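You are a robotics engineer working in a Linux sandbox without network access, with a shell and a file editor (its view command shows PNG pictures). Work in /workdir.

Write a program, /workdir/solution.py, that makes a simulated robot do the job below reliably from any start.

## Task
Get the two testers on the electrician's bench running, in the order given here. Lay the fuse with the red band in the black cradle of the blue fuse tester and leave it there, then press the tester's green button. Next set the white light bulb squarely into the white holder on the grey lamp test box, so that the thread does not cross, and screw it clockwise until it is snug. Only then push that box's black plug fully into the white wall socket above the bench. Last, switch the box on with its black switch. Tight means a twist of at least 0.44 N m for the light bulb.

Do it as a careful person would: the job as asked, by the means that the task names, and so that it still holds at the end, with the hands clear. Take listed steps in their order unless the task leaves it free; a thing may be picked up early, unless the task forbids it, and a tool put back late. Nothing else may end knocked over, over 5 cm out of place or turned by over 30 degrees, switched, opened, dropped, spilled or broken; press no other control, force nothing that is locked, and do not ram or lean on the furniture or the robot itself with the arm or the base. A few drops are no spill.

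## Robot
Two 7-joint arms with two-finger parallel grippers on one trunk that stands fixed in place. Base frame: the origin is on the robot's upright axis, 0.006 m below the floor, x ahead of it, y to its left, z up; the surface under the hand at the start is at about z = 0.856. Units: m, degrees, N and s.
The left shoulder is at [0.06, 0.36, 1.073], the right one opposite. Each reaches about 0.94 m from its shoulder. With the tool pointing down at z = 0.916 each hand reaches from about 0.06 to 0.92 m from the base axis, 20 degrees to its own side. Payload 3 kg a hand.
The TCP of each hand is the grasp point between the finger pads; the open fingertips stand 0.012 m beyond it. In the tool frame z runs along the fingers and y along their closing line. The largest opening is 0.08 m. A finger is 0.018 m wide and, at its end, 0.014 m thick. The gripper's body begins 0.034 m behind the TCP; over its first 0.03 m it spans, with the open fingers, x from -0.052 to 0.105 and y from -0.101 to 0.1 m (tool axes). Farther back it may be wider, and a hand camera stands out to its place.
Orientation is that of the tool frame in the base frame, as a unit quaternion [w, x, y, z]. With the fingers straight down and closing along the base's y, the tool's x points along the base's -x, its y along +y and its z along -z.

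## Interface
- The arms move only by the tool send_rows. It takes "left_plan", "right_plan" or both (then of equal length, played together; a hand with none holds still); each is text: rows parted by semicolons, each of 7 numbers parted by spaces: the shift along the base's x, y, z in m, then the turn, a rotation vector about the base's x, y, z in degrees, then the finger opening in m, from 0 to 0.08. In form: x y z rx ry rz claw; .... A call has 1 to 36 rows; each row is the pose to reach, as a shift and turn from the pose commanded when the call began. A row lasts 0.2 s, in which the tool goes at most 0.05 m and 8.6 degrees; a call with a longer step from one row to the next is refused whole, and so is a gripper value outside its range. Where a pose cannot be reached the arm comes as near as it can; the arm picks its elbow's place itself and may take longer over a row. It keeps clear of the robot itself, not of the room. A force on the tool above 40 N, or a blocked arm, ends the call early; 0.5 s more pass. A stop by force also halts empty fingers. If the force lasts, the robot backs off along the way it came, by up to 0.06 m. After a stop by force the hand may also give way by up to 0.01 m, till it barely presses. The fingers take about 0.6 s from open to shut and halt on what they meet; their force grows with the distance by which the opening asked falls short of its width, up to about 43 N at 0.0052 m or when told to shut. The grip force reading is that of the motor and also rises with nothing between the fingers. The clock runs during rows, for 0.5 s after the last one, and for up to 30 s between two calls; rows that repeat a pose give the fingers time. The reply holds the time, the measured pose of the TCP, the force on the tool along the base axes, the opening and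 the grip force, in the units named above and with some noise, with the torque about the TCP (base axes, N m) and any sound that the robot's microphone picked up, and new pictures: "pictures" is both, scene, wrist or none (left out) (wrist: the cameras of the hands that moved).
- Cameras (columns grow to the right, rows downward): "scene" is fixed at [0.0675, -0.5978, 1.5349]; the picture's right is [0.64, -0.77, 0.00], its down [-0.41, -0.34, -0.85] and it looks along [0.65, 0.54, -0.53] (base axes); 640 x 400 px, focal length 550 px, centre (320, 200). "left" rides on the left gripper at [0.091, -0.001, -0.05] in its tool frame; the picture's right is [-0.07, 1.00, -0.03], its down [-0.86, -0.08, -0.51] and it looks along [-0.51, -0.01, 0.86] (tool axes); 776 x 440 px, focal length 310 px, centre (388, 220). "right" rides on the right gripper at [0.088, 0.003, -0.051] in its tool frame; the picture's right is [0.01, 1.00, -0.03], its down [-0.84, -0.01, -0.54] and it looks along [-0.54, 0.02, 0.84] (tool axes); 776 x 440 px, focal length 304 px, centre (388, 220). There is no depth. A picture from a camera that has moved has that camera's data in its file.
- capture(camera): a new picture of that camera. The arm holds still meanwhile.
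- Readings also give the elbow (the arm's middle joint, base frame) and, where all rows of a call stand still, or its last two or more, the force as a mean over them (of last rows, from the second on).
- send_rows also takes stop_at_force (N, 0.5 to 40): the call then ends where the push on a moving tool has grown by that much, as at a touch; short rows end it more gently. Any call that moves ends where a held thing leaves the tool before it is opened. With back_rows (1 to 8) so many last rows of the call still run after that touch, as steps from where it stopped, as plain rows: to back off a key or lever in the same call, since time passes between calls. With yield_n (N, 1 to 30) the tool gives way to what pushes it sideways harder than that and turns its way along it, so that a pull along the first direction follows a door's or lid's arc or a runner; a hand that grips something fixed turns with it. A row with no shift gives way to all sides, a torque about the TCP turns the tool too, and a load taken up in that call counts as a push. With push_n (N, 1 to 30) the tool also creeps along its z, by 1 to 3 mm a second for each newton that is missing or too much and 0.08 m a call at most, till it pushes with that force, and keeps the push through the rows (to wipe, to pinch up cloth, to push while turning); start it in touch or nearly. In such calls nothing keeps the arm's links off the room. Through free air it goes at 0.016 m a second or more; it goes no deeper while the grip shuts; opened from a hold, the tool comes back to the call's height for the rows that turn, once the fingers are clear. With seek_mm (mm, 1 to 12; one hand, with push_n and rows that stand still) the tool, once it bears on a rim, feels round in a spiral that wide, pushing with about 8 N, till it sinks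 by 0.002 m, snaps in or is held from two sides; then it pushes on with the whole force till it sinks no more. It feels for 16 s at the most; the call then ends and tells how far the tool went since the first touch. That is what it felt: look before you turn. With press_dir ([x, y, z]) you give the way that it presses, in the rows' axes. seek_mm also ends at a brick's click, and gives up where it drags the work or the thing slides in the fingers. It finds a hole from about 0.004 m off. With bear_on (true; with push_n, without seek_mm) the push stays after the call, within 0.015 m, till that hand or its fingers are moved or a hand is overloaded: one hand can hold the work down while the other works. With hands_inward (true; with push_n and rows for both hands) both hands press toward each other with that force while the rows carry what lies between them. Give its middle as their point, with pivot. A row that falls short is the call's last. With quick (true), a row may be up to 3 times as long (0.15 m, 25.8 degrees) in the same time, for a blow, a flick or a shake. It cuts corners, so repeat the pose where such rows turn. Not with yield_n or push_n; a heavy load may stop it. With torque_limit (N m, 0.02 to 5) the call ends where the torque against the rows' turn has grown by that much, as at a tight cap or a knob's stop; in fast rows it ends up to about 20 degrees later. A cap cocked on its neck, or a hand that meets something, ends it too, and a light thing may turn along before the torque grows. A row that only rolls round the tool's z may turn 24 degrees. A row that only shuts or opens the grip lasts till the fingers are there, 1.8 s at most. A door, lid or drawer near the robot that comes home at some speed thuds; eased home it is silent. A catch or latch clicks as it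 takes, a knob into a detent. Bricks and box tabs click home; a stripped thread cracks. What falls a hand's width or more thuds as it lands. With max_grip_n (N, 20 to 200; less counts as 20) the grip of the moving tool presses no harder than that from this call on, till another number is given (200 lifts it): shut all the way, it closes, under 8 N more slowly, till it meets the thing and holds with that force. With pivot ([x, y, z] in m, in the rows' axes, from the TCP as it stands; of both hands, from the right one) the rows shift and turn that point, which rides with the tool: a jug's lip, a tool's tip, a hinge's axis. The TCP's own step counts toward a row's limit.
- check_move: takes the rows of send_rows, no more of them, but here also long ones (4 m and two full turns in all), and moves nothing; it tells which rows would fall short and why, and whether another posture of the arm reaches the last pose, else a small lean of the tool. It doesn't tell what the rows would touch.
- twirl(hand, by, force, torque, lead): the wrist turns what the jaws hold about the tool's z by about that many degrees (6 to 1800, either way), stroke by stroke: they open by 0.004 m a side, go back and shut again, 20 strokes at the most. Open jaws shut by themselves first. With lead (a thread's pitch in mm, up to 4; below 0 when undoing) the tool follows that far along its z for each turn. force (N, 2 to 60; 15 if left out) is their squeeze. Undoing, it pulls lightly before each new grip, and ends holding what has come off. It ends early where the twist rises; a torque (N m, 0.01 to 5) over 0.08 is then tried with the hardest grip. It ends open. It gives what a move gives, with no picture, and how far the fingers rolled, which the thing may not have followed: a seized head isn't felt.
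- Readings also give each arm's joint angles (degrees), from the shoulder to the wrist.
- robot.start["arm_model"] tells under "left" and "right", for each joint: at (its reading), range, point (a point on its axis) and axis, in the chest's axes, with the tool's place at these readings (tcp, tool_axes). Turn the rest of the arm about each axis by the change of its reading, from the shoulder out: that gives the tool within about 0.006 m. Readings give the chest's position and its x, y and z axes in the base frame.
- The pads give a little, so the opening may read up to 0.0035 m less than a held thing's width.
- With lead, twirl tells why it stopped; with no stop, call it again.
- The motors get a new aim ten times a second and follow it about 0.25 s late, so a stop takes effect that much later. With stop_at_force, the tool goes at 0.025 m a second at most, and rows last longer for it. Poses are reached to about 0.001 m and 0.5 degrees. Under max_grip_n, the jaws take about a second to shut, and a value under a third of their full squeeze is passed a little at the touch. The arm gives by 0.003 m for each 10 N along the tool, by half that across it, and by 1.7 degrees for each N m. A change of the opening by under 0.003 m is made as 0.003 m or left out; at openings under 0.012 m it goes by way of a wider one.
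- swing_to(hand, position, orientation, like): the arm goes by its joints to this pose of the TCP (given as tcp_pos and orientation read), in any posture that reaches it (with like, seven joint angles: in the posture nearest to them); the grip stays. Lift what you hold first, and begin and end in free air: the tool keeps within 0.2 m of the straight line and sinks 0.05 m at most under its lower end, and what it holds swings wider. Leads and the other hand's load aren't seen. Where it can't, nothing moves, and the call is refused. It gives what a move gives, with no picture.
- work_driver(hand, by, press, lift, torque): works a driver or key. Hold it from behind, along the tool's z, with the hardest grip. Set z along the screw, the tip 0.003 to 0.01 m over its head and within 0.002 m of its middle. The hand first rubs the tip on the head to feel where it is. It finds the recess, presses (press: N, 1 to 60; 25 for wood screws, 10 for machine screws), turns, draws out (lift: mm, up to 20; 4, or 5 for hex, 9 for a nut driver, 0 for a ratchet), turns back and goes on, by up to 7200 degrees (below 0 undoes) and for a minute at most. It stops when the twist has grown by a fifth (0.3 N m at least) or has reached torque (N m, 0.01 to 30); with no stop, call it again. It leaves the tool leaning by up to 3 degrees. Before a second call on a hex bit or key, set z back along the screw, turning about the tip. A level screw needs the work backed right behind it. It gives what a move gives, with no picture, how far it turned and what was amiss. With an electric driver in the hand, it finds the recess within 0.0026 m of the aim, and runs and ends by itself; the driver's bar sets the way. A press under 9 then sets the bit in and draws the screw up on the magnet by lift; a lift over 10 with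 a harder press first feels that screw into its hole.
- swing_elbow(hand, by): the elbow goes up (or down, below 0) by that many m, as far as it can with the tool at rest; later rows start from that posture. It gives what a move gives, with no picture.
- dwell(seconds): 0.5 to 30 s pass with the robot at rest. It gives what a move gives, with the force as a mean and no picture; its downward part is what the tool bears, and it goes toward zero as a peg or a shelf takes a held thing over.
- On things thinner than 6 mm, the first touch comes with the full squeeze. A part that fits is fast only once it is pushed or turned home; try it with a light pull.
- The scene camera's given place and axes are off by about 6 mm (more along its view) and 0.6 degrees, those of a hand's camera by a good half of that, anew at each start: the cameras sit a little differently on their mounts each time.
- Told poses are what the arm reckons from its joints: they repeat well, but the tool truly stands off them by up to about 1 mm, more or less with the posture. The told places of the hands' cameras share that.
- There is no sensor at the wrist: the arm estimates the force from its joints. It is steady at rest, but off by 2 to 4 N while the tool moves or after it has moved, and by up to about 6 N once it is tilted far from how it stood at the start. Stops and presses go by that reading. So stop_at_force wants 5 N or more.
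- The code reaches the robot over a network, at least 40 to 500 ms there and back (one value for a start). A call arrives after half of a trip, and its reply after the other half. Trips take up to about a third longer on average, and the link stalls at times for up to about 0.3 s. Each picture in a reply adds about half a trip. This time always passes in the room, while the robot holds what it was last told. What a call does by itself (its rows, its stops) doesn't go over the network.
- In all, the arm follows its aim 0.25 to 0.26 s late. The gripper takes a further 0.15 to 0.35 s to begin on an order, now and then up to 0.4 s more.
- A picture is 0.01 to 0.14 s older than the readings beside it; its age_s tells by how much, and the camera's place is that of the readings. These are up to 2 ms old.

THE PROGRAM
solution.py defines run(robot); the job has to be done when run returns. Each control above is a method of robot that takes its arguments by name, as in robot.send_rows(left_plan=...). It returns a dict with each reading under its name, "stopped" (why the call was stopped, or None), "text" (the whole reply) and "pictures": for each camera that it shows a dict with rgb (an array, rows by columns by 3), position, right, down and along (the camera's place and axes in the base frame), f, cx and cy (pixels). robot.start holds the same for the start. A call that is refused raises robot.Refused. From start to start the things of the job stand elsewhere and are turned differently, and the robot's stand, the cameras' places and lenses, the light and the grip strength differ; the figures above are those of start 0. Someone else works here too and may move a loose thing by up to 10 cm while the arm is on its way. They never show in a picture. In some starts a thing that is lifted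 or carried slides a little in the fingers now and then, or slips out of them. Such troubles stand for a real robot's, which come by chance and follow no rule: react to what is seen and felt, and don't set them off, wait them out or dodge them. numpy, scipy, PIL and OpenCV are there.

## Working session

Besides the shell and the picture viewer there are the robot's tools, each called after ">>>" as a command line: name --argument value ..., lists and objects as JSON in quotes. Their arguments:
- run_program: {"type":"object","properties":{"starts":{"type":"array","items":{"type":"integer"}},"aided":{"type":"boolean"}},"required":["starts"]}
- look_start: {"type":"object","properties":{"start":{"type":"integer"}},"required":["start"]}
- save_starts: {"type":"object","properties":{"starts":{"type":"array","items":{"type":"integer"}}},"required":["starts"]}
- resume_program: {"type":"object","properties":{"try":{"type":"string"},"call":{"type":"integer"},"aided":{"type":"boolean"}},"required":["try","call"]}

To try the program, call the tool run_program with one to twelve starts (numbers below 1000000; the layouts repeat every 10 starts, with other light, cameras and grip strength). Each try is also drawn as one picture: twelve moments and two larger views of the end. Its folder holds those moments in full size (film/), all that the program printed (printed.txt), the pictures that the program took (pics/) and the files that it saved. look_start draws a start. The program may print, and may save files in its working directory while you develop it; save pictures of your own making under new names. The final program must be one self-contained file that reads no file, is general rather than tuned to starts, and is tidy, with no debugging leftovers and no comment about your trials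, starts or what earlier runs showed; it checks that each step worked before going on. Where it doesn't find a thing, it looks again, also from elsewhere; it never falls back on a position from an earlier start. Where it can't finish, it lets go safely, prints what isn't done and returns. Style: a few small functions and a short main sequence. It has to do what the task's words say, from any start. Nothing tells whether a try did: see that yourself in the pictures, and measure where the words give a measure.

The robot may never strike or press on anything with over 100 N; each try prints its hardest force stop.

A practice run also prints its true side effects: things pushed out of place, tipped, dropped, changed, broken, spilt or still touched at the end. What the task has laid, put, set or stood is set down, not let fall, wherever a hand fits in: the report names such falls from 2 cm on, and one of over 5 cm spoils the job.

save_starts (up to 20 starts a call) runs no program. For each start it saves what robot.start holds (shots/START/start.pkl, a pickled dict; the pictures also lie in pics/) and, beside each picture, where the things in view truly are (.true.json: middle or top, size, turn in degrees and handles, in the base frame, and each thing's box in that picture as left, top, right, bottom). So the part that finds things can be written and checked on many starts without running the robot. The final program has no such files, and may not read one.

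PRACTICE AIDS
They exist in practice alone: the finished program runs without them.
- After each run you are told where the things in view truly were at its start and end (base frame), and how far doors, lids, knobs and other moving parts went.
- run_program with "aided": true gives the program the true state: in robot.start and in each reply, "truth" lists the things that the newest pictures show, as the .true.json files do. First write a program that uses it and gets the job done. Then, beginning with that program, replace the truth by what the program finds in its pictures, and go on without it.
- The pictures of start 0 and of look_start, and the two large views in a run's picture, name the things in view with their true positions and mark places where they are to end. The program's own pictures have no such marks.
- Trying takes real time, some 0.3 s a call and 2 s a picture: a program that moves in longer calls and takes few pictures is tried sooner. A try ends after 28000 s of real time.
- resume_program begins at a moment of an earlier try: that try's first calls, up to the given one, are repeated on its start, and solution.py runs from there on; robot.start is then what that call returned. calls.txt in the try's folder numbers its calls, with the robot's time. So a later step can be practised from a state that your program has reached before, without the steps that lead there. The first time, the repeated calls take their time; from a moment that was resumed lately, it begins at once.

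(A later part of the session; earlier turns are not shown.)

```bash
cd /workdir; cat dev/src/d_bench.py
```

```text
# ---------------------------------------------------------------- the bench

# Blocks to keep clear of, from the bench top below the socket: x into the wall, y to the left.
FURNITURE = {
    "bench": ((-0.58, -0.35, -0.5), (0.05, 0.97, 0)),
    "back wall": ((0.04, -1, -1), (1, 2, 2)),
    "side wall": ((-2, -1.5, -1), (1, -0.39, 2)),
    "drawer cabinet": ((-0.185, 0.14, 0.35), (0.1, 0.76, 0.64)),
    "parts bin": ((-0.52, -0.265, 0), (-0.31, -0.1, 0.072)),
    "socket plates": ((-0.54, 0.015, 0), (-0.325, 0.185, 0.02)),
    "back boxes": ((-0.54, 0.22, 0), (-0.357, 0.406, 0.035)),
    "junction boxes": ((-0.16, 0.464, 0), (0.05, 0.74, 0.028)),
    "tape rolls": ((-0.205, 0.745, 0), (0.05, 0.97, 0.04)),
}
TRUNK = ((-0.3, -0.25, 0), (0.12, 0.25, 1.2))
LOOKOUTS = {"left": [(-0.35, 0.57), (-0.25, 0.4), (-0.45, 0.7)], "right": [(-0.2, 0.2), (-0.15, -0.05), (-0.25, 0.35)]}


class Bench:
    """What is known of the workplace. One arm works at it while the other one rests."""

    def __init__(self, robot):
        self.arm, self.idle = Arm(robot, "right"), Arm(robot, "left")
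        self.mishaps = Failed, robot.Refused
        self.lookouts = {side: cycle(spots) for side, spots in LOOKOUTS.items()}
        self.ground = None
        self.frames = {}
        self.margin = 0.003
        self.missed = defaultdict(list)
        self.screwed = 0

    def use(self, side):
        if self.arm.side != side:
            self.park()
            self.arm, self.idle = self.idle, self.arm
        return self.arm

    def park(self):
        self.begin([Option(0, [rest_pose(self.arm)])])

    def toward_wall(self, frame, by):
        return pose(by * self.ground[:3, 0]) @ frame

    def furniture(self, *without):
        return [(self.ground, *corners) for name, corners in FURNITURE.items() if name not in without]

    def blocks(self, *without):
        """All that the arm has to keep clear of, the given things left out."""
        limbs = self.idle.body([self.idle.joints])[0, :, :3]
        blocks = [(UPRIGHT, *TRUNK), (UPRIGHT, limbs.min(0) - 0.07, limbs.max(0) + 0.07)]
        blocks += self.furniture(*without)
        return blocks + [(frame, *MM * np.array(corners)) for thing, frame in self.frames.items()
                         if thing not in without for corners in thing.bulk]

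    def begin(self, options, *without, **demands):
        """Choose one of the options, in which the given things may be touched, and swing to its first pose."""
        option, posture = self.arm.choose(options, self.blocks(*without), **demands)
        self.swing_to(posture)
        if not self.arm.load and option.opening != self.arm.opening:
            self.arm.grip(option.opening)
        return option

    def swing_to(self, posture):
        """Swing to a posture: close to things or low over the bench only near the ends, and within the cord's reach."""
        def measure(postures):
            spheres = arm.body(postures)
            return arm.chain.forward(postures)[7], gaps(spheres, blocks).T, (spheres @ BOTTOM).min(1)

        def lack(postures, rigour):
            tools, room, height = measure(postures)
            away = rigour * length(place(tools[:, None] - ends))
            too_near = np.min(end_room.min(0) - 0.001 + 0.12 * away, 1, initial=0.03) - room
            too_low = np.min(end_height - 0.02 + 0.5 * away, 1, initial=self.ground[2, 3] + 0.15) - height
            too_far = self.cord_strain(tools @ inverse(grip), ends @ inverse(grip), rigour) if load is PLUG else 0 * height
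            return length(np.maximum(0, [*too_near, too_low / 3, too_far]).T)

        arm, (load, grip) = self.arm, self.arm.load or (None, None)
        blocks = self.blocks(load)
        ends, end_room, end_height = measure([arm.joints, posture])
        arm.swing(joint_line(arm.route(posture, lack), 0.45 if load else 0.9))

    def cord_strain(self, plugs, reached, rigour=0):
        """By how much these frames of the plug might overstretch the cord, given some that it does reach."""
        span = partial(cord_span, self.frames[BOX])
        return span(plugs) - max(CORD_LENGTH - 0.09 * rigour, *span(reached) + 0.004)

    def allows(self, plan, frames=(), margin=0.003):
        """Whether a plan could be made with this margin, if things had these other frames."""
        imagined = copy(self)
        imagined.frames, imagined.margin = self.frames | dict(frames), margin
        try:
            plan(imagined)
        except Blocked:
            return False
        return True

    def look_at(self, target, distance, pitch, count, *without):
        """Pictures of a place from different sides."""
        tools = {(side, rise, far): pose(target) @ lean(side, pitch + rise) @ stand_off(distance + far)
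                 for side, rise, far in product(range(-75, 91, 15), range(-15, 46, 15), (0, 0.05, 0.1))}
        eyes = {key: apply(tool, CAMERA) - target for key, tool in tools.items()}
        blocks, views = self.blocks(*without), []
        hidden = {key: clearance(balls(target + np.outer(np.linspace(0.25, 1, 16), eye)), blocks) < 0.02
                  for key, eye in eyes.items()}
        for _ in range(count):
            options = []
            for (side, rise, far), tool in tools.items():
                apart = min([55] + [angle(eyes[side, rise, far], place(view.camera) - target) for view in views])
                cost = abs(side + 20) / 90 + abs(rise) / 40 + 12 * far - apart / 20 + 4 * hidden[side, rise, far]
                options.append(Option(cost, [tool]))
            self.begin(options, wanted=0.04)
            views.append(self.arm.look())
        return views

    def notice(self, things, views, middle, reach):
        """Note where the pictures show these things, within reach of a place."""
        def possible(frame):
            return clearance(balls([place(frame)]), self.furniture("bench")) > 0.004

        middle = apply(inverse(self.ground), middle)[:2]
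        low, high = np.clip([middle - reach, middle + reach], (-0.55, -0.3), (-0.02, 0.92))
        for thing in things:
            known = [self.frames.pop(thing)] if thing in self.frames else []
            guesses = list(filter(possible, [*known, *thing.guesses(views, self.ground, low, high)]))
            match = guesses and thing.fit(views, guesses)
            if match and match.score() > thing.lookalike and possible(match.frame):
                self.frames[thing] = match.frame

    def survey(self, *things):
        """Look over the arm's side of the bench till these things are found."""
        for _ in LOOKOUTS[self.arm.side]:
            missing = [thing for thing in things if thing not in self.frames]
            if missing:
                middle = apply(self.ground, (*next(self.lookouts[self.arm.side]), 0.1))
                self.notice(missing, self.look_at(middle, 0.33, 0, 2), middle, 0.28)

    def locate(self, thing, pitch=0, count=2, beside=()):
        """Find a thing and measure from close by where it is, and which other things lie beside it."""
        for _ in range(3):
            self.survey(thing)
            if thing in self.frames:
                middle = place(self.frames[thing])
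                self.notice([thing, *beside], self.look_at(middle, 0.2, pitch, count, thing), middle, 0.057)
                if thing in self.frames and length(place(self.frames[thing]) - middle) < 0.04:
                    return self.frames[thing]
        raise Failed(f"the {thing.name} is nowhere to be seen")

    def confirm(self, thing, view):
        """A thing's frame as corrected by one more picture, which has to show it still there."""
        match = thing.shape.fit(self.frames[thing], [view], np.minimum(thing.slack, (2, 2, 1, 0.5, 0.5, 1)), 14)
        if match.support < 0.25:
            raise Failed(f"the {thing.name} is no longer where it was")
        return match.frame


def rest_pose(arm):
    return shift(0.34, 0.42 if arm.side == "left" else -0.42, 1.25) @ lean(0, 15)


def stand_off(distance):
    """The tool's shift from a place that its camera sees from this distance, clear of the fingers."""
    return shift(*distance * np.array([0.42, 0, -0.91]) - CAMERA)


# ---------------------------------------------------------------- carrying

def raised(frame, by):
    return shift(z=by) @ frame


def grips_from(frame, headings, pitches, opening, back=0.05, cost=0):
    """Ways to bring the fingers round a frame's origin."""
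    holds = [(frame @ lean(side, pitch), cost + abs(pitch) / 40) for side, pitch in product(headings, pitches)]
    return [Option(cost, [hold @ shift(z=-back), hold], opening, hold) for hold, cost in holds]


def with_leeway(grips, offsets=((0, 0, 0),), skews=((0, 0, 0),)):
    """Each grip's variants with the hand a little off and askew, the plainest first."""
    changes = sorted(((length(offset) / 0.008) ** 2 + length(skew) / 8, offset, skew) for offset, skew in product(offsets, skews))
    return [[Option(cost + extra, pose(offset) @ poses @ turn(*skew), opening, pose(offset) @ hold @ turn(*skew))
             for extra, offset, skew in changes] for cost, poses, opening, hold, _ in grips]


def corner_grips(side, cost):
    """Ways to take the plug across two of its corners."""
    return with_leeway(grips_from(shift(z=0.004), (side, side + 180), PITCHES, 0.068, cost=cost),
                       [(0, 0, 0), (0, 0, 0.007)], product((0, -7, 7), [0], [0]))


PITCHES = range(-50, 51, 10)
FUSE_GRIPS = with_leeway(grips_from(shift(z=0.007), (0, 180), PITCHES, 0.028)
                         + grips_from(shift(z=0.007), (90, 270), PITCHES, 0.06, cost=1))
BULB_GRIPS = with_leeway(grips_from(UPRIGHT, range(0, 360, 30), range(0, 71, 10), 0.08, 0.07))
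SIDE_GRIPS = with_leeway(grips_from(shift(z=0.004), (90, 270), range(-60, 61, 10), 0.05),
                         product([0], (0, -0.012, 0.012), (0, 0.007)),
                         [*product((0, -7, 7), [0], (0, -10, 10)), (-14, 0, 0), (14, 0, 0)])
END_GRIPS = with_leeway(grip for x in (-0.016, 0.016)  # beside the cord, with the fingertips pointing away from it
                        for grip in grips_from(shift(x, 0, 0.009), (0, 180), PITCHES, 0.056, cost=3.5)
                        if x * grip.hold[0, 2] > 0.001)
PLUG_GRIPS = SIDE_GRIPS + corner_grips(40, 2.5) + corner_grips(-40, 2.5) + END_GRIPS


@dataclass
class Errand:
    """A thing to be taken with one of the grips and brought to its place by one of the ways in."""
    thing: Thing
    grips: list
    ways: list

    def way_out(self, bench, tool, hold):
        """Lift; a plug beside the switch is then drawn past it and away, or its cord might raise the lever."""
        lifted, lever = raised(tool, 0.012), bench.frames[BOX] @ SWITCH
        sleeve, spots = apply(lifted @ inverse(hold), SLEEVE), apply(lever, [(-0.05, -0.07, 0), (-0.04, -0.11, 0)])
        if self.thing is PLUG and length(sleeve - apply(lever, (0, -0.03, 0))) < 0.1:
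            return [lifted, *(pose((spot - sleeve) * (1, 1, 0)) @ lifted for spot in spots)]
        return [lifted]

    def risk(self, bench, hold):
        """A cost for a grip that comes in along the cord, or is much like one that has missed."""
        palm, *others = place([hold, *bench.missed[self.thing]] @ shift(z=-0.05))
        along_cord = 2500 * min(0, palm[1]) ** 2 if self.thing is PLUG else 0
        return along_cord + sum(max(0, 4 - 130 * length(palm - other)) for other in others)

    def free_grips(self, bench):
        """Those variants of the grips that leave the hand more room than the plainer ones."""
        frame, blocks = bench.frames[self.thing], bench.blocks(self.thing)
        for variants in self.grips:
            widest = -1
            for grip in variants:
                gap = hand_clearance(frame @ grip.poses, grip.opening, blocks)
                if gap > max(widest + 0.001, bench.margin):
                    yield grip._replace(cost=grip.cost + self.risk(bench, grip.hold), poses=frame @ grip.poses)
                widest = max(widest, gap)
                if not -0.03 < widest < 0.015:
                    break

    def options(self, bench):
        for cost, poses, opening, hold, _ in self.free_grips(bench):
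            poses = [*poses, *self.way_out(bench, poses[1], hold)]
            yield from (Option(cost + way.cost, poses, opening, hold, way.poses @ hold) for way in self.ways)

    def plan(self, bench):
        bench.arm.choose(self.options(bench), bench.blocks(self.thing), margin=bench.margin, patience=0)

    def plan_plainly(self, bench):
        least = min(variants[0].cost for variants in self.grips)
        replace(self, grips=[variants[:2] for variants in self.grips if variants[0].cost < least + 2]).plan(bench)

    def fetch(self, bench):
        """Pick the thing up and carry it."""
        arm, thing, way = bench.arm, self.thing, bench.begin(self.options(bench), self.thing)
        goal = bench.confirm(thing, arm.look()) @ inverse(bench.frames[thing]) @ way.poses[1]
        bench.missed[thing].append(way.hold)  # till it has proved to hold
        if arm.feel(goal, 9) and length(place(goal - arm.tool)) > 0.005:
            raise Failed(f"something is in the way of the {thing.name}")
        arm.grip(0)
        arm.load = thing, way.hold
        arm.move(*self.way_out(bench, arm.aim, way.hold), step=0.005)
        way_in = self.carry(bench)
        bench.missed[thing].pop()
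        return way_in

    def carry(self, bench):
        """Swing the thing to the start of the best way in, anew if it turns in the fingers, and return that way."""
        arm = bench.arm
        check_load(arm)
        for _ in range(3):
            grip = arm.load[1]
            options = [Option(way.cost, way.poses @ grip, arm.width + 0.01) for way in self.ways]
            way = bench.begin(options, self.thing, margin=-0.002)
            check_load(arm)
            if length(difference(grip, arm.load[1])[1]) < 8:
                break
        return way.poses @ inverse(grip)


def check_load(arm):
    """See how the load sits between the fingers; return its match and the picture with it blanked out."""
    (thing, grip), view = arm.load, arm.look()
    if arm.width < 0.012:
        raise Failed(f"the {thing.name} is not in the hand")
    if thing is PLUG and arm.width < 0.0368:  # the squeeze has set it square to the pads
        skew = np.degrees(np.cross(grip[:3, 1], (np.sign(grip[0, 1]), 0, 0)))
        grip = pose(place(grip), (turn(*skew) @ grip)[:3, :3])
    match = thing.fit_in_hand(view, arm.tool, grip)
    arm.load = thing, inverse(match.frame) @ arm.tool
    view.hide(apply(match.frame, thing.shape.samples[:, :3]))
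    return match, view


def insert(bench, target, seat, short, seek=False):
    """Ease the load along its axis into a seat on the target, trying round it while it stops too short."""
    arm, seat = bench.arm, inverse(bench.frames[target]) @ seat
    for aside in [(0, 0, 0), *lathe([(0.002, 0)], 6)]:
        match, view = check_load(arm)
        if match.support < 0.22:
            raise Failed(f"the {arm.load[0].name} sits askew in the hand")
        goal = bench.confirm(target, view) @ seat @ pose(aside)
        arm.move(goal @ shift(z=0.026) @ arm.load[1], step=0.005, degrees=3)
        touched = arm.feel(goal @ shift(z=-0.0075) @ arm.load[1], 6)
        if seek:
            arm.push([arm.aim] * 2, -goal[:3, 2], 12, seek_mm=6)
            check_load(arm)
        reached = inverse(goal) @ arm.tool @ inverse(arm.load[1])
        if touched and reached[2, 3] < short and reached[2, 2] > 0.98:
            return
        arm.move(goal @ shift(z=0.028 - reached[2, 3]) @ reached @ arm.load[1], step=0.005)
    raise Failed(f"the {arm.load[0].name} does not go into the {target.name}")


def let_go(bench):
    thing, grip = bench.arm.load
    bench.frames[thing], bench.arm.load = bench.arm.tool @ inverse(grip), None
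    withdraw(bench, thing)


def withdraw(bench, *without):
    """Open the fingers a little and draw them back from what they were at."""
    arm, options = bench.arm, []
    arm.grip(min(0.08, arm.width + 0.016))
    for back, up in product((0.07, 0.05, 0.03), (0, 0.02, -0.02)):
        end = raised(arm.aim @ shift(z=-back), up)
        room = min(0.04, clearance(balls([place(end)]), bench.blocks()))
        options.append(Option(10 * abs(up) - 20 * back - 200 * room, [end], arm.width))
    try:
        way, _ = arm.choose(options, bench.blocks(*without), from_here=True, margin=-0.003, wanted=0.01)
        arm.move(*way.poses, step=0.015)
    except Blocked:
        arm.feel(arm.aim @ shift(z=-0.04), 10)


def press(bench, thing, spot, pitches, forces, sound):
    """Push with shut fingers on a spot of a thing, harder each time till the sound comes; tell whether it did."""
    arm, frame, spot = bench.arm, bench.frames[thing], raised(spot, 0.012)
    way = bench.begin(grips_from(frame @ spot, range(0, 360, 30), pitches, 0, 0.035), thing)
    frame, touch = bench.confirm(thing, arm.look()), inverse(frame) @ way.poses[1]
    arm.move(frame @ raised(touch, 0.012), step=0.01)
    arm.sounds = ""
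    for force in forces:
        if sound not in arm.sounds:
            arm.feel(frame @ raised(touch, -0.024), force)
    arm.move(frame @ raised(touch, 0.012), way.poses[0], step=0.01)
    return sound in arm.sounds


# ---------------------------------------------------------------- making way

def stood(frame, spot, more):
    """A frame set upright on a spot and turned by some more degrees."""
    return pose(spot) @ turn(z=heading(frame[:, 0]) + more)


def cord_span(box, plugs):
    """How much cord it takes from the box to frames of the plug, round the box's corner if need be."""
    x, y, z = (place(inverse(box) @ plugs @ pose(SLEEVE)) - CORD).T
    corner = np.copysign(0.08, y) * np.clip(np.minimum(-x, 0.08 - z) / 0.04, 0, 1)
    return np.abs(corner) + np.sqrt(x ** 2 + (y - corner) ** 2 + z ** 2)


def open_places(bench, thing, reach=1, degrees=0):
    """Frames within reach of its present one in which a thing could stand freely, the handiest first."""
    frame, blocks, spheres, ends = bench.frames[thing], bench.blocks(thing, "bench"), thing.surface(), []
    spots = apply(raised(bench.ground, thing.rests[0][0]), lattice((-0.27, -0.2, 0), (-0.06, 0.8, 0), 0.03))
    for spot, more in product(spots[length(spots - place(frame)) < reach], range(-degrees, degrees + 1, 30)):
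        gap = clearance(swept(spheres, [stood(frame, spot, more)]), blocks)
        if gap > 0.015:
            ends.append((60 * length(spot - place(frame)) ** 2 + abs(more) / 60 + 0.4 / (gap + 0.02), spot, more))
    return [stood(frame, spot, more) for _, spot, more in sorted(ends, key=lambda entry: entry[0])]


def ways_down(ends):
    return [Option(rank / 4, [raised(end, 0.02), raised(end, 0.005)]) for rank, end in enumerate(ends)]


def set_down(bench):
    bench.arm.feel(raised(bench.arm.aim, -0.026), 6)
    let_go(bench)


def make_way(bench, errand, thing, grips, places):
    """While an errand is blocked, move the thing to where it is not, if possible however the thing springs back."""
    def works(end):
        return bench.allows(errand.plan_plainly, {thing: end}, 0.008)

    def doubts(end):
        back = heading((inverse(end) @ frame)[:, 0])
        spares = [*(end @ turn(z=share * back) for share in (0.3, 0.6, 1)), bench.toward_wall(end, 0.02)]
        return sum(not works(spare) for spare in spares)

    side = bench.arm.side
    for _ in range(3):
        if bench.allows(errand.plan):
            return
        frame = bench.frames[thing]
        ends = sorted(islice(filter(works, places(bench)), 24), key=doubts)[:12]
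        tilt = inverse(stood(frame, place(frame), 0)) @ frame
        bench.use("right")
        Errand(thing, grips, ways_down([*ends, *(end @ tilt for end in ends)])).fetch(bench)
        set_down(bench)
        bench.locate(thing, 10, 3)
        bench.use(side)


def recover(bench):
    """After a mishap, put back what the hand holds and draw it back."""
    arm = bench.arm
    if arm.load and arm.width > 0.012:
        thing = arm.load[0]
        with suppress(Blocked):
            Errand(thing, [], ways_down([bench.frames[thing], *open_places(bench, thing, 0.1, 90)])).carry(bench)
        set_down(bench)
    arm.load = None
    if arm.opening < arm.width - 0.005 or bench.frames and clearance(balls([place(arm.tool)]), bench.blocks()) < 0.03:
        withdraw(bench, FUSE, BULB, PLUG)
```

```bash
cd /workdir; cat dev/src/c_arm.py
```

```text
# ---------------------------------------------------------------- clearance

def balls(points, radius=0.0):
    return np.insert(np.asarray(points, float), 3, radius, axis=-1)


BOTTOM = np.array([0, 0, 1, -1])  # gives a sphere's lowest height
CAMERA = np.array([0.09, 0, -0.05])
HAND = np.vstack([
    balls(lattice((-0.01, -0.092, -0.1), (0.01, 0.092, -0.044), 0.024), 0.009),
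    balls(lattice((-0.052, -0.016, -0.085), (-0.032, 0.016, -0.044))),
    balls([(0.093, 0, -0.068), (0.06, 0, -0.085)], 0.021),
    balls([(-0.04, -0.04, -0.127), (-0.055, -0.055, -0.127)], 0.028),
    balls([(0, 0, z) for z in np.linspace(-0.265, -0.125, 6)], 0.048)])


def swept(spheres, path):
    """Spheres that ride on the tool, for each pose of a path."""
    path = np.asarray(path)
    return balls(spheres[:, :3] @ path[:, :3, :3].swapaxes(1, 2) + place(path)[:, None], spheres[:, 3])


def hand(opening):
    return np.vstack([HAND, *map(balls, fingers(opening, FINGER_ROOT))])


def gaps(spheres, blocks):
    """The gap from each sphere (x, y, z, radius) to the nearest of the blocks (frame, low, high)."""
    frames, low, high = map(np.float32, zip(*blocks))
    local = frames[:, :3, :3].swapaxes(1, 2) @ (np.float32(spheres.reshape(-1, 4).T[:3]).copy() - frames[:, :3, 3:])
    out = np.maximum(low[..., None] - local, local - high[..., None])
    nearest = np.min(np.linalg.norm(np.maximum(out, 0), axis=1) + np.minimum(out.max(1), 0), 0)
    return nearest.reshape(spheres.shape[:-1]) - spheres[..., 3]


def clearance(spheres, blocks):
    return gaps(spheres, blocks).min()


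def hand_clearance(path, opening, blocks):
    """The gap that the hand keeps along a path; the fingertips may come closer."""
    tips = balls(np.vstack(fingers(opening, FINGER_TIP - (0, 0, 0.004))))
    return min(clearance(swept(hand(opening), path), blocks), 4 * clearance(swept(tips, path), blocks))


# ---------------------------------------------------------------- arms

# Poses to go through in straight lines; hold is the tool's pose on a thing, which a swing then takes to the later poses.
Option = namedtuple("Option", "cost poses opening hold later", defaults=[0.08, None, ()])
WIDEST_ANGLES = np.radians([118, 95, 135, 163, 180, 150, 210])
LEVERS = np.array([0.6, 0.6, 0.5, 0.5, 0.25, 0.3, 0.12])  # about how far the hand is from each joint's axis
EASY_POSTURE = np.radians([0, 20, 0, 100, 0, 55, 0])
SEED_POSTURES = EASY_POSTURE + np.radians([50, 20, 80, 20, 160, 40, 170]) * np.random.default_rng(0).uniform(-1, 1, (60, 7))


class Chain:
    """An arm's kinematics, for many postures at once: each is a row of joint angles in radians."""

    def __init__(self, model, chest):
        self.zero = np.radians(model["at"])
        self.low, self.high = np.clip(np.radians(model["range"]).T, -WIDEST_ANGLES, WIDEST_ANGLES)
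        self.tool = chest @ pose(model["tcp"], np.transpose(model["tool_axes"]))
        self.hinges = [chest @ pose(point, Rotation.align_vectors(axis, (0, 0, 1))[0].as_matrix())
                       for point, axis in zip(model["point"], model["axis"])]
        self.links = [inverse(one) @ other for one, other in zip(self.hinges, self.hinges[1:] + [self.tool])]

    def forward(self, postures):
        """The frames of the seven joints, each with its axis along z, and of the tool."""
        frames = [np.tile(self.hinges[0], (len(postures), 1, 1))]
        for link, change in zip(self.links, np.transpose(postures - self.zero)):
            spin = np.tile(np.eye(4), (len(postures), 1, 1))
            spin[:, :2, :2] = np.transpose([[np.cos(change), np.sin(change)], [-np.sin(change), np.cos(change)]])
            frames.append(frames[-1] @ spin @ link)
        return np.array(frames)

    def solve(self, goal, postures, rounds=25):
        """Postures near the given ones that reach the goal, and which of them do."""
        for _ in range(rounds):
            frames = self.forward(postures)
            axes, tools = frames[:7, :, :3, 2], frames[7]
            reached = np.abs(goal - tools).max((1, 2)) < 5e-4
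            if reached.all():
                break
            error = np.c_[place(goal - tools), np.cross(tools[:, :3, :3], goal[:3, :3], axis=-2).sum(2) / 2]
            motions = np.dstack([np.cross(axes, place(tools - frames[:7])), axes]).swapaxes(0, 1)
            unstopped = self.step(postures, motions, error) != postures
            postures = self.step(postures, motions * unstopped[..., None], error)
        return postures, reached

    def step(self, postures, motions, error):
        """One damped step against the tool's error, within the joints' limits."""
        change = motions @ np.linalg.solve(motions.swapaxes(1, 2) @ motions + 1e-4 * np.eye(6), error[..., None])
        change = change[..., 0] / np.maximum(1, np.abs(change).max(1) / 0.4)
        return self.limited(postures + change)

    def limited(self, postures, slack=0.06):
        return np.clip(postures, self.low + slack, self.high - slack)

    def follow(self, path, firsts):
        """The series of postures that follow a path on from each of the first ones, as far as they can."""
        series = np.array(firsts)[:, None]
        for goal in path:
            if len(series):
                postures, reached = self.solve(goal, 0.7 * series[:, -1] + 0.3 * self.limited(series[:, -1], 0.45), 8)
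                smooth = np.abs(postures - series[:, -1]).max(1) < 0.5
                series = np.hstack([series, postures[:, None]])[reached & smooth]
        return series

    def winding(self, *posture):
        """The tool's turn as a quaternion; those of two postures point apart if it turns the long way between them."""
        axes = np.array(self.hinges)[:, :3, 2]
        return reduce(mul, Rotation.from_rotvec(axes * (posture - self.zero)[:, None])).as_quat()

    def limbs(self, postures):
        """Spheres round the elbow, the forearm and the wrist."""
        elbow, wrist = self.forward(postures)[[3, 5]]
        return np.hstack([balls(np.linspace(place(elbow), place(wrist), 6, axis=1), 0.075),
                          swept(balls([(0, 0, -0.07), (0, 0, 0.07)], 0.055), wrist)])

    def strain(self, postures):
        """A cost that grows near joint limits, near full stretch and with joint travel."""
        slack = np.minimum(postures - self.low, self.high - postures).min(0)
        slack[3] = min(slack[3], postures[:, 3].min() - 0.6)
        awkward = np.abs(postures - EASY_POSTURE)[:, [0, 2, 4]].mean()
        travel = np.abs(np.diff(postures, axis=0)).sum()
        return 3 * np.maximum(0.3 - slack, 0).sum() + 0.5 * awkward + 0.03 * travel


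class Arm:
    """One arm with its gripper and its camera."""

    def __init__(self, robot, side):
        self.robot, self.side = robot, side
        chest = pose(robot.start["chest position"], np.transpose(robot.start["chest axes"]))
        self.chain = Chain(robot.start["arm_model"][side], chest)
        self.random = np.random.default_rng(0)
        self.mount_error = np.eye(4)
        self.opening = 0.08
        self.sounds = ""
        self.load = None
        self.way_back = []
        self.read(robot.start, UPRIGHT)

    def read(self, reply, aim):
        """Take over the readings after a move to an aim; tell whether it ran to its end."""
        w, x, y, z = reply[self.side + "_orientation"]
        self.tool = pose(reply[self.side + "_tcp_pos"], Rotation.from_quat([x, y, z, w]).as_matrix())
        self.joints = np.radians(reply[self.side + "_joint angles"])
        self.width = reply[self.side + "_gripper_width"]
        move, spin = difference(self.tool, aim)
        self.aim = self.tool if reply["stopped"] or length(move) > 0.01 or length(spin) > 4 else aim
        self.sounds += str(reply.get("heard", ""))
        return not reply["stopped"]

    def play(self, path, **limits):
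        for first in range(0, len(path), 36):
            goals = path[first:first + 36]
            rows = [np.r_[(*difference(self.aim, goal), self.opening)] for goal in goals]
            plan = "; ".join(" ".join(f"{value:.5f}" for value in row) for row in rows)
            if not self.read(self.robot.send_rows(**{self.side + "_plan": plan}, **limits), goals[-1]):
                return False
        return True

    def move(self, *poses, step=0.03, degrees=7.0):
        """Go through the poses in straight lines."""
        if not self.play(line([self.aim, *poses], step, degrees)):
            raise Failed(f"the {self.side} hand was stopped on its way")

    def feel(self, goal, force, step=0.002):
        """Go slowly toward the goal; tell whether a touch ended the move."""
        return not self.play(line([self.aim, goal], step), stop_at_force=force)

    def push(self, path, direction, force, **seeking):
        """Go along a path while pressing in a direction."""
        self.play(path, push_n=force, press_dir=direction.tolist(), **seeking)
        self.aim = self.tool

    def grip(self, opening):
        self.opening = opening
        self.play([self.aim] * 4)

    def picture(self):
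        picture = self.robot.capture(camera=self.side)["pictures"][self.side]
        told = pose(picture["position"], np.transpose([picture[axis] for axis in ("right", "down", "along")]))
        return View(picture, self.tool @ self.mount_error @ inverse(self.tool) @ told)

    def look(self):
        """A picture with the fingers blanked out."""
        view = self.picture()
        for finger in fingers(self.width - 0.001, 1.1 * np.vstack([FINGER_TIP, FINGER_ROOT])):
            view.hide(apply(self.tool, finger))
        return view

    def calibrate(self):
        """Correct the camera's place by where it sees the open finger pads."""
        views = [self.picture()]
        match = best_of(PADS.fit(self.tool @ pose(offset), views, (8, 8, 8, 0.5, 0, 0.5), 20)
                        for offset in lattice((-0.004,) * 3, (0.004,) * 3))
        if not match:
            raise Failed(f"the {self.side} camera does not see the fingers")
        self.mount_error = inverse(match.frame) @ self.tool @ self.mount_error

    def body(self, postures):
        """Spheres round the arm, the hand and its load in these postures."""
        spheres = [hand(self.width), *map(balls, fingers(self.width, FINGER_TIP))]
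        if self.load:
            spheres.extend(swept(self.load[0].surface(), [inverse(self.load[1])]))
        return np.hstack([swept(np.vstack(spheres), self.chain.forward(postures)[7]), self.chain.limbs(postures)])

    def choose(self, options, blocks, from_here=False, margin=0.003, wanted=0.02, patience=25):
        """The best option that is in reach and keeps the margin from the blocks, and the posture to begin it in."""
        def crowding(gap):
            return 5 * max(0, 1 - gap / wanted) ** 3 if gap > margin else np.inf

        def legs(option):
            return [(option.opening, *np.ravel(poses)) for poses in (option.poses, option.later) if len(poses)]

        def path(poses):
            poses = np.reshape(poses, (-1, 4, 4))
            return line([self.tool if from_here else poses[0], *poses])

        @cache
        def tightness(opening, *poses):
            return crowding(hand_clearance(path(poses), opening, blocks))

        @cache
        def tracks(_, *poses):
            """The costs of following a leg in various postures, with the first and the last of these."""
            firsts, reached = self.chain.solve(path(poses)[0], [self.joints] if from_here else SEED_POSTURES)
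            return [(self.chain.strain(series) + crowding(clearance(self.chain.limbs(series), blocks) / 2),
                     series[0], series[-1]) for series in self.chain.follow(path(poses), np.array(firsts)[reached])]

        def travel(joints, goal, loaded):
            """The cost of a swing; a load is turned the short way round, or a cord would wind round the hand."""
            return np.inf if loaded and winding(*joints) @ winding(*goal) < 0 else 0.15 * np.abs(goal - joints).sum()

        best, best_cost, winding = None, np.inf, cache(self.chain.winding)
        ranked = [(option.cost + sum(tightness(*leg) for leg in legs(option)), option) for option in options]
        for least, option in sorted(ranked, key=itemgetter(0)):
            if least + 0.4 >= best_cost or best and patience <= 0:
                break
            plans = [(least, [], self.joints)]
            for leg in legs(option):
                plans = plans and [min(((so_far + cost + travel(joints, first, firsts or self.load), [*firsts, first], last)
                                        for so_far, firsts, joints in plans), key=itemgetter(0))
                                   for cost, first, last in tracks(*leg) if cost < np.inf]
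            patience -= bool(plans)
            for cost, firsts, _ in plans:
                if cost < best_cost:
                    best, best_cost = (option, firsts[0]), cost
        if best is None:
            raise Blocked(f"the {self.side} hand finds no clear way")
        return best

    def route(self, goal, lack):
        """Stops of a swing to the goal: drafts are bent till one has room, by ever milder standards."""
        def draft():
            stops = [self.joints, *self.way_back[:self.random.integers(len(self.way_back) + 1) * (rigour < 0.5)]]
            via = self.random.normal((stops[-1] + goal) / 2, 0.8 * np.sqrt(1 - rigour))
            return evenly([*stops, self.chain.limited(via), goal])

        for rigour in np.geomspace(1, 0.06, 24):
            band = min((draft() for _ in range(12 if rigour < 1 else 1)), key=lambda band: lack(band, rigour).max())
            for _ in range(40):
                if lack(band, rigour).max() < 0.003:
                    self.way_back = shortcut(list(band), lambda *ends: lack(evenly(ends), rigour).max() < 0.004)[::-1]
                    return self.way_back[::-1]
                band = evenly([self.joints, *self.chain.limited(bent(band, partial(lack, rigour=rigour))[1:-1]), goal])
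        raise Blocked(f"the {self.side} arm finds no clear way")

    def swing(self, postures):
        """Go through the postures; where one is refused, take the same way in a posture of the arm's choice."""
        for joints, tool in zip(postures, self.chain.forward(postures)[7]):
            x, y, z, w = Rotation.from_matrix(tool[:3, :3]).as_quat().tolist()
            try:
                reply = self.robot.swing_to(hand=self.side, position=place(tool).tolist(), orientation=[w, x, y, z],
                                            like=np.degrees(joints).tolist())
            except self.robot.Refused:
                self.move(*self.chain.forward(joint_line([self.joints, joints], 0.1))[7])
            else:
                if not self.read(reply, tool):
                    raise Failed(f"the {self.side} arm was stopped on its way")


def joint_line(stops, step):
    """Postures at most a step apart through the given ones, the first left out."""
    return [joints for start, end in zip(stops, stops[1:])
            for joints in np.linspace(start, end, int(np.abs(end - start).max() / step) + 2)[1:]]


def evenly(stops):
    """Postures along the given ones, so spaced that the hand goes about as far from each to the next."""
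    marks = np.cumsum([0, *length(np.diff(stops, axis=0) * LEVERS)])
    parts = np.linspace(0, marks[-1], int(marks[-1] / 0.015) + 3)
    return np.transpose([np.interp(parts, marks, angles) for angles in np.transpose(stops)])


def bent(band, lack):
    """A band of postures pushed one step out of wherever it lacks room."""
    lacks = lack(band)
    tight = np.flatnonzero(lacks)
    slopes = ([lack(band[tight] + nudge) for nudge in np.diag(0.004 / LEVERS)] - lacks[tight]).T / 0.004
    steps = np.minimum(lacks[tight] / (length(slopes) ** 2 + 0.01), 0.03 / (length(slopes) + 0.01))
    shares = np.exp(-np.subtract.outer(np.arange(len(band)), tight) ** 2 / 12)
    return band - shares * steps @ slopes / LEVERS / shares.sum(1, keepdims=True).clip(1)


def shortcut(stops, free):
    """The stops without those that can be skipped."""
    last = next((n for n in range(len(stops) - 1, 1, -1) if free(stops[0], stops[n])), 1)
    return stops[:1] + shortcut(stops[last:], free) if stops else []
```

```bash
cd /workdir; cat dev/src/a_head.py dev/src/bb_things.py dev/src/b_vision.py
```

```text
"""Test a fuse, then fit a bulb into the lamp test box, plug the box in and switch it on.

Poses are 4 x 4 matrices in the base frame. Things are found by fitting their outlines
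to the hand cameras' pictures; moves are chosen against a simple model of the room.
"""
from collections import defaultdict, namedtuple
from contextlib import suppress
from copy import copy
from dataclasses import dataclass, replace
from functools import cache, partial, reduce
from itertools import cycle, islice, product
from operator import itemgetter, mul

import cv2
import numpy as np
from scipy.spatial import ConvexHull
from scipy.spatial.transform import Rotation


class Failed(Exception):
    """An attempt at a step did not work."""


class Blocked(Failed):
    """No clear way was found for a move."""


# ---------------------------------------------------------------- geometry

def pose(place=(0, 0, 0), axes=np.eye(3)):
    matrix = np.eye(4)
    matrix[:3, :3], matrix[:3, 3] = axes, place
    return matrix


def shift(x=0.0, y=0.0, z=0.0):
    return pose((x, y, z))


def turn(x=0.0, y=0.0, z=0.0):
    """A turn by a rotation vector in degrees."""
    return pose(axes=cv2.Rodrigues(np.radians([x, y, z]))[0])


def lean(heading, pitch=0.0, roll=0.0):
    """The tool pointing down, its fingers raised by pitch toward the heading."""
    return turn(z=heading) @ turn(y=180 - pitch) @ turn(z=roll)


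def place(frame):
    return frame[..., :3, 3]


def heading(vector):
    return np.degrees(np.arctan2(vector[1], vector[0]))


def apply(frame, points):
    return np.asarray(points) @ frame[:3, :3].T + frame[:3, 3]


def inverse(frame):
    return pose(-frame[:3, :3].T @ frame[:3, 3], frame[:3, :3].T)


def length(vectors):
    return np.linalg.norm(vectors, axis=-1)


def angle(one, other):
    return np.degrees(np.arctan2(length(np.cross(one, other)), np.dot(one, other)))


def difference(start, end):
    """The shift and the rotation vector (degrees) that lead from start to end."""
    return place(end - start), np.degrees(cv2.Rodrigues(end[:3, :3] @ start[:3, :3].T)[0][:, 0])


def line(poses, step=0.03, degrees=8.0):
    """Closely spaced poses along straight lines through the given ones, the first left out."""
    path = []
    for start, end in zip(poses, poses[1:]):
        move, spin = difference(start, end)
        count = int(max(length(move) / step, length(spin) / degrees)) + 1
        path += [pose(place(start) + part * move, (turn(*part * spin) @ start)[:3, :3])
                 for part in np.arange(1, count + 1) / count]
    return path


def lattice(low, high, spacing=1.0):
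    """Points that fill a block, its corners among them."""
    axes = [np.linspace(a, b, int(np.ceil((b - a) / spacing)) + 1) for a, b in zip(low, high)]
    return np.stack(np.meshgrid(*axes), -1).reshape(-1, 3)


def lathe(profile, sides=24):
    """Points on a body of revolution about z, from (radius, height) pairs."""
    angles = (np.arange(sides) + 0.5) * 2 * np.pi / sides
    return np.array([(r * np.cos(a), r * np.sin(a), z) for r, z in profile for a in angles])


def rounded(low, high, radius):
    """Points on the corners of a block with rounded edges."""
    middle, half = np.add(low, high) / 2, np.subtract(high, low) / 2
    octant = lattice((0, 0, 0), (1, 1, 1), 2)[1:]
    corner = half - radius + radius * octant / length(octant)[:, None]
    return np.vstack([middle + signs * corner for signs in product((-1, 1), repeat=3)])


# ---------------------------------------------------------------- the things (sizes in mm)

MM = 0.001
UPRIGHT = np.eye(4)


def rod(radius, start, end, frame=UPRIGHT, sides=24):
    return MM * apply(frame, lathe([(radius, start), (radius, end)], sides))


def slab(low, high):
    return lattice(MM * np.array(low), MM * np.array(high))


def pads_shape():
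    profile = ((-8, -5.4), (10.2, -5.4), (10.2, 9), (0, 12), (-8, 11.5))
    pads = fingers(0.08, MM * np.array([(x, y, z) for y in (0, 8.4) for x, z in profile]))
    return Shape(pads[0], *(part(pad, -8 * LIGHT) for pad in pads))


def fuse_shape(colour):
    def side(normal):
        return abs(normal[0]) < 0.5

    band, white, core = (rod(radius, -end, end, turn(y=90), 8) for radius, end in ((9.4, 3.2), (9.1, 14.9), (9, 23)))
    whole = MM * apply(turn(y=90), lathe([(7.8, -25), (9.3, -23), (9.3, 23), (7.8, 25)], 8))
    return Shape(core, part(band, colour, 0.001, side), part(white, 8 * LIGHT, 0.003, side), part(whole, 25 * BLUE, 0.003))


def tester_shape():
    case = MM * rounded((-124, -19, -50), (33, 111, -9), 8)
    brass = (slab((-101.5, y, -5.5), (-68.5, y + 17.7, -5.3)) for y in (17.15, 57.15))
    return Shape(case, part(case, 4 * BLUE, 0.005), part(rod(9, -6, -1, shift(-1.5)), -5 * RED - 2 * BLUE),
                 part(slab((-15, 24, -8), (15, 94.4, -7.8)), 4 * LIGHT),
                 *(part(contact, 3 * LIGHT - 3 * BLUE) for contact in brass))


def bulb_shape():
    glass = MM * lathe([(14, -55.5), (29.5, -19.9), (30.2, -0.9), (21.5, 18.2), (9.5, 25)])
    return Shape(glass, part(glass, 6 * LIGHT + 12 * BLUE), part(rod(13, -79.5, -55.5), -10 * LIGHT))


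def box_shape():
    case = MM * rounded((-60, -70, -95), (140, 70, -25), 6.5)
    return Shape(case, part(case, 30 * BLUE, 0.006), part(rod(20, -25, 0), 10 * LIGHT),
                 part(rod(15.1, -0.2, 0), -6 * LIGHT), part(slab((79.4, -71, -75), (100.6, -70, -45)), -10 * LIGHT))


def plug_shape():
    body, outlet = MM * rounded((-18, -20, -12), (18, 20, 12), 6.4), shift(z=1.8) @ turn(x=90)
    return Shape(body, part(body, -8 * LIGHT), part(rod(5.25, 20, 34.3, outlet), -8 * LIGHT, 0.001),
                 part(rod(3, 34.3, 42, outlet), -8 * LIGHT, bare=lambda normal: abs(normal[1]) < 0.5), plain=True)


def socket_shape():
    plate = slab((0, -41.5, -41.5), (6.9, 41.5, 41.5))
    holes = (rod(2.75, 0, 0.3, shift(y=y, z=-0.4) @ turn(y=90)) for y in (-9.5, 9.5))
    return Shape(plate, part(plate, 8 * LIGHT, 0.004), part(rod(24.1, 0, 0.3, turn(y=90)), 8 * LIGHT, 0.006),
                 *(part(hole, -5 * LIGHT, 0.0006) for hole in holes))


def rests(height, step, tilt=UPRIGHT, span=360):
    return [(height, turn(z=yaw) @ tilt) for yaw in range(0, span, step)]


PADS = pads_shape()
SOCKET = Thing("wall socket", socket_shape(), 0.015, [(0.17, turn(z=yaw)) for yaw in (-10, 0, 10)],
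               (30, 30, 15, 0, 0, 10), [((0, -42, -42), (42, 42, 42))])
FUSE, BLUE_FUSE, YELLOW_FUSE = (
    Thing(name + " fuse", fuse_shape(colour), 0.0033, rests(0.009, 30, span=180) + rests(0.051, 30, span=180),
          (10, 10, 4, 0, 3, 20), [((-25, -9, -9), (25, 9, 9))])
    for name, colour in (("red", 4 * RED + 2 * BLUE), ("blue", 3 * BLUE), ("yellow", -3 * BLUE - 2 * RED)))
TESTER = Thing("fuse tester", tester_shape(), 0.015, rests(0.05, 20), (10, 10, 3, 0, 0, 20),
               [((-125, -20, -50), (35, 112, -9)), ((-108, 11, -9), (-62, 81, 1)), ((-10, -10, -9), (10, 10, 0))])
BULB = Thing("bulb", bulb_shape(), 0.008, rests(0.08, 360) + rests(0.153, 360) + rests(0.033, 30, turn(x=78)),
             (10, 10, 10, 10, 10, 0),
             [((-18, -18, 10), (18, 18, 25)), ((-27, -27, -40), (27, 27, 10)), ((-13, -13, -80), (13, 13, -40))])
BOX = Thing("lamp test box", box_shape(), 0.015, rests(0.095, 15), (10, 10, 3, 0, 0, 20),
            [((-60, -70, -95), (140, 70, -25)), ((-19, -19, -25), (19, 19, 0))])
PLUG = Thing("plug", plug_shape(), 0.007,
             [rest for tilt in (0, 35, -30, -60) for rest in rests(0.031 - abs(tilt) / 8000, 30, turn(x=tilt))]
             + rests(0.17, 360, turn(y=-90) @ turn(z=-90)),
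             (10, 10, 3, 10, 10, 20), [((-17, -19, -12), (17, 19, 12)), ((-12, -2, -31), (12, 2, -12))], 0.86)

CRADLE = shift(-0.085, 0.046, 0.001) @ turn(z=90)  # the fuse's place, from the tester's button
HOLDER = shift(z=0.06)  # the bulb's place before it is turned, from the holder's mouth
SWITCH = shift(0.09, -0.07, -0.06)  # the lever's pivot, from the holder's mouth
CORD = (0.16, 0, -0.07)  # where the cord leaves the box, from the holder's mouth
SLEEVE = (0, -0.05, 0)  # where the cord leaves the plug
CORD_LENGTH = 0.255  # as far as the cord surely reaches between its stiff ends
PLUGGED = shift(-0.012) @ turn(y=-90) @ turn(z=-90)  # the plug's place with its cord down, from the socket


# ---------------------------------------------------------------- vision

LIGHT, RED, BLUE = np.eye(3)
FINGER_TIP = lattice((-0.009, 0, -0.012), (0.009, 0.014, 0.012))
FINGER_ROOT = lattice((-0.01, 0.008, -0.04), (0.01, 0.026, -0.02))


def fingers(opening, shape):
    one = shape + (0, opening / 2, 0)
    return [one, one * (1, -1, 1)]


def blur(picture, width):
    return cv2.GaussianBlur(picture, (0, 0), width)


class View:
    """A picture as three tints: brightness, red against green, and blue against yellow."""

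    def __init__(self, picture, camera):
        self.camera, self.focal = camera, picture["f"]
        self.centre = np.array([picture["cx"], picture["cy"]]) - 0.5
        red, green, blue = np.moveaxis(picture["rgb"] / np.median(picture["rgb"][::4, ::4], axis=(0, 1)), 2, 0)
        light = (red + green + blue) / 3
        colours = np.dstack([red - green, blue - (red + green) / 2]) / (light[..., None] + 0.15)
        self.tints = np.float32(np.dstack([blur(2 * np.sqrt(light), 0.6), blur(colours, 1)]))

    def project(self, points):
        local = apply(inverse(self.camera), points)
        return self.centre + self.focal * local[..., :2] / np.maximum(local[..., 2:], 0.01)

    def sample(self, pixels):
        """The tints at an n x m array of pixels; NaN where nothing is seen."""
        if pixels.size == 0:
            return np.zeros((*pixels.shape[:2], 3))
        return cv2.remap(self.tints, np.float32(pixels), None, cv2.INTER_LINEAR, borderValue=(np.nan,) * 3)

    def glows(self, middle):
        """Whether the glass round a place is bright and without any shading."""
        light = self.sample(self.project(middle + lathe([(0.014, -0.005), (0.014, 0.012)]))[None])[0] @ LIGHT
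        light = light[np.isfinite(light)]
        return len(light) > 20 and light.mean() > 2.3 and light.std() < 0.01 * light.mean()

    def hide(self, points):
        cv2.fillConvexPoly(self.tints, cv2.convexHull(np.int32(self.project(points))), (np.nan,) * 3)


def part(points, tint, spacing=0.002, bare=lambda normal: True):
    """Samples along the edges of a convex part that stands out from its surround by the tint.

    A sample holds its place, the edge's direction, the normals of the faces on either side
    (zero for a face that isn't bare), the tint and a weight.
    """
    hull, samples = ConvexHull(points), []
    normals = np.array([normal * bare(normal) for normal in hull.equations[:, :3]])
    for face, corner in product(np.flatnonzero(normals.any(1)), range(3)):
        inner, start, end = points[np.roll(hull.simplices[face], -corner)]
        normal, beyond = normals[face], normals[hull.neighbors[face, corner]]
        if normal @ beyond < 0.9999:
            along = (end - start) * np.sign(np.cross(end - start, normal) @ (start - inner))
            count = int(length(along) / spacing) + 1
            samples += [np.r_[start + (end - start) * (n + 0.5) / count, along, normal, beyond, tint,
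                              length(along) / spacing / count] for n in range(count)]
    return np.array(samples)


class Match(namedtuple("Match", "evidence support frame")):
    """A fitted frame, with the sum and the share of its outline that lies on edges; true if convincing."""

    def __bool__(self):
        return bool(self.support > 0.45 and self.evidence > 12)

    def score(self):
        return self.support + self.evidence / 200


def best_of(matches):
    return max(matches, key=lambda match: match.evidence)


class Shape:
    """A thing's looks: its parts, and the convex body that hides those behind it (if plain, also those before it)."""

    def __init__(self, body, main, *parts, plain=False):
        self.planes = ConvexHull(body).equations + (0, 0, 0, 0.0005)
        self.main, self.samples, self.plain = main, np.vstack([main, *parts]), plain

    def outline(self, eye, samples):
        """Those samples that show on an outline from a place, and the directions out of it."""
        sight = eye - samples[:, :3]
        front, beyond = (np.einsum("ij,ij->i", samples[:, n:n + 3], sight) > 0 for n in (6, 9))
        samples = samples[front & ~beyond]
        start, end = (points @ self.planes[:, :3].T + self.planes[:, 3] for points in (samples[:, :3], eye))
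        crossing = start / (start - end + 1e-12)
        enters = np.where(start > end, crossing, -1 if self.plain else 0).max(1)
        samples = samples[enters >= np.where(start > end, 1, crossing).min(1)]
        outward = np.cross(samples[:, :3] - eye, samples[:, 3:6])
        return samples, outward / length(outward)[:, None]

    def edges(self, frame, view, reach):
        """Look for edges up to reach pixels beside the outline.

        Gives for each sample: how its outline moves with the six freedoms of the frame,
        the edge's offset, the edge's strength (0 to 1) and the sample's weight.
        """
        camera = inverse(frame) @ view.camera
        samples, outward = self.outline(place(camera), self.samples)
        points, rays = samples[:, :3], samples[:, :3] - place(camera)
        outward /= length(outward @ camera[:3, :2])[:, None]
        motion = outward * (view.focal / (rays @ camera[:3, 2]))[:, None]
        steps = np.arange(-reach - 1.5, reach + 1.6, 0.5)
        pixels = view.project(apply(frame, points))[:, None] + steps[:, None] * (outward @ camera[:3, :2])[:, None]
        profiles = np.sum(view.sample(pixels) * samples[:, None, 12:15], 2)
        seen = np.isfinite(profiles[:, np.abs(steps) <= 2]).all(1)
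        drops = profiles[seen, :-4] - profiles[seen, 4:]
        before, drop, after, steps = drops[:, :-2], drops[:, 1:-1], drops[:, 2:], steps[3:-3]
        peaks = np.where((drop > before) & (drop >= after), np.maximum(drop, 0), 0)
        offsets = steps + np.where(peaks > 0, (after - before) / (8 * drop - 4 * before - 4 * after + 1e-6), 0)
        best = np.arange(len(drop)), np.argmax(np.tanh(peaks / 2) / (1 + (steps / reach) ** 2), 1)
        return np.c_[motion, np.cross(points, motion)][seen], offsets[best], np.minimum(peaks[best], 1), samples[seen, 15]

    def fit(self, frame, views, slack, widest=8, axes=np.eye(3)):
        """Move the frame till the outline lies on edges; slack (mm, degrees) is its freedom along the axes."""
        modes, moved = np.kron(np.eye(2), axes) * np.r_[np.divide(slack[:3], 1000), np.radians(slack[3:])], np.zeros(6)
        for reach in np.geomspace(max(widest, 8), 2, 7).round():
            motion, offsets, strengths, weights = map(
                np.concatenate, zip(*(self.edges(frame, view, reach) for view in views)))
            motion, step = motion @ modes, np.zeros(6)
            for scale in (reach, reach / 2, reach / 3):
                trust = weights * strengths / (1 + ((offsets - motion @ step) / scale) ** 2) ** 2 / 2
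                step = np.linalg.solve((motion.T * trust) @ motion + np.eye(6), (motion.T * trust) @ offsets - moved)
            moved, step = moved + step, modes @ step
            frame = frame @ shift(*step[:3]) @ turn(*np.degrees(step[3:]))
        agreement = weights @ (strengths / (1 + offsets ** 4))
        return Match(agreement - 0.35 * weights.sum(), agreement / (weights.sum() + 10), frame)


@dataclass(eq=False)
class Thing:
    name: str
    shape: Shape
    grain: float  # the step of a search for it
    rests: list  # the heights and turns in which it may lie
    slack: tuple  # how far it may be off such a rest, in mm and degrees
    bulk: list  # the corners of blocks that enclose it, in mm
    lookalike: float = 0  # the score that other things may reach with its shape

    def surface(self):
        return balls(np.vstack([lattice(*MM * np.array(corners), 0.03) for corners in self.bulk]))

    def contrast(self, frame, view, offsets):
        """How well the main part stands out from its surround, with the frame shifted by each offset."""
        samples, outward = self.shape.outline(place(inverse(frame) @ view.camera), self.shape.main)
        if len(samples) == 0:
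            return np.zeros(len(offsets))
        spread = np.searchsorted(np.cumsum(samples[:, 15]), np.linspace(0, 0.95, 20) * samples[:, 15].sum())
        inside, outside = (view.sample(view.project(offsets[:, None] + apply(frame, probes[spread])))
                           for probes in (samples[:, :3] + way * self.grain * outward for way in (-1, 1)))
        steps = np.tanh((inside - outside) @ samples[0, 12:15] / 2)
        return np.where(np.isfinite(steps), steps, 0.3).mean(1)

    def guesses(self, views, ground, low, high):
        """The likeliest frames within a rectangle on the ground frame."""
        offsets = lattice((-0.06, -0.06, 0), (0.06, 0.06, 0), self.grain)
        for height, turned in self.rests:
            frames = [ground @ pose(middle) @ turned for middle in lattice((*low, height), (*high, height), 0.115)]
            scores = np.array([sum(self.contrast(frame, view, offsets) for view in views) for frame in frames])
            for tile in np.argsort(-scores.max(1))[:2 + len(frames) // 20]:
                yield pose(offsets[scores[tile].argmax()]) @ frames[tile]

    def fit(self, views, guesses):
        """The best match that one of the guessed frames leads to, whichever way round."""
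        matches = []
        for frame in guesses:
            scale = max(view.focal / length(place(frame - view.camera)) for view in views)
            matches.append(self.shape.fit(frame, views, self.slack, 1.5 * self.grain * scale))
        frames = [match.frame for match in sorted(matches, key=lambda match: -match.evidence)[:4]]
        frames += [frames[0] @ turn(z=yaw) for yaw in (90, 180, 270)]
        return best_of(self.shape.fit(frame, views, self.slack) for frame in frames)

    def fit_in_hand(self, view, tool, grip):
        """The match between the fingers: as it was gripped, unless it clearly has slid or pivoted since."""
        def likelihood(match):
            slide, pivot = difference(tool, match.frame @ grip)
            return match.score() - 10 * length(slide) - length(pivot) / 130

        fit = partial(self.shape.fit, views=[view], axes=grip[:3, :3])
        changes = product(lattice((-0.007, 0, -0.007), (0.007, 0, 0.007), 0.007), range(-28, 29, 14))
        stayed = fit(tool @ inverse(grip), slack=(1, 0.5, 1, 0.3, 0.5, 0.3))
        moved = max((fit(tool @ pose(slide) @ turn(y=pivot) @ inverse(grip), slack=(4, 1.5, 4, 3, 5, 3), widest=20)
                     for slide, pivot in changes), key=likelihood)
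        return moved if likelihood(moved) > likelihood(stayed) + 0.12 else stayed
```

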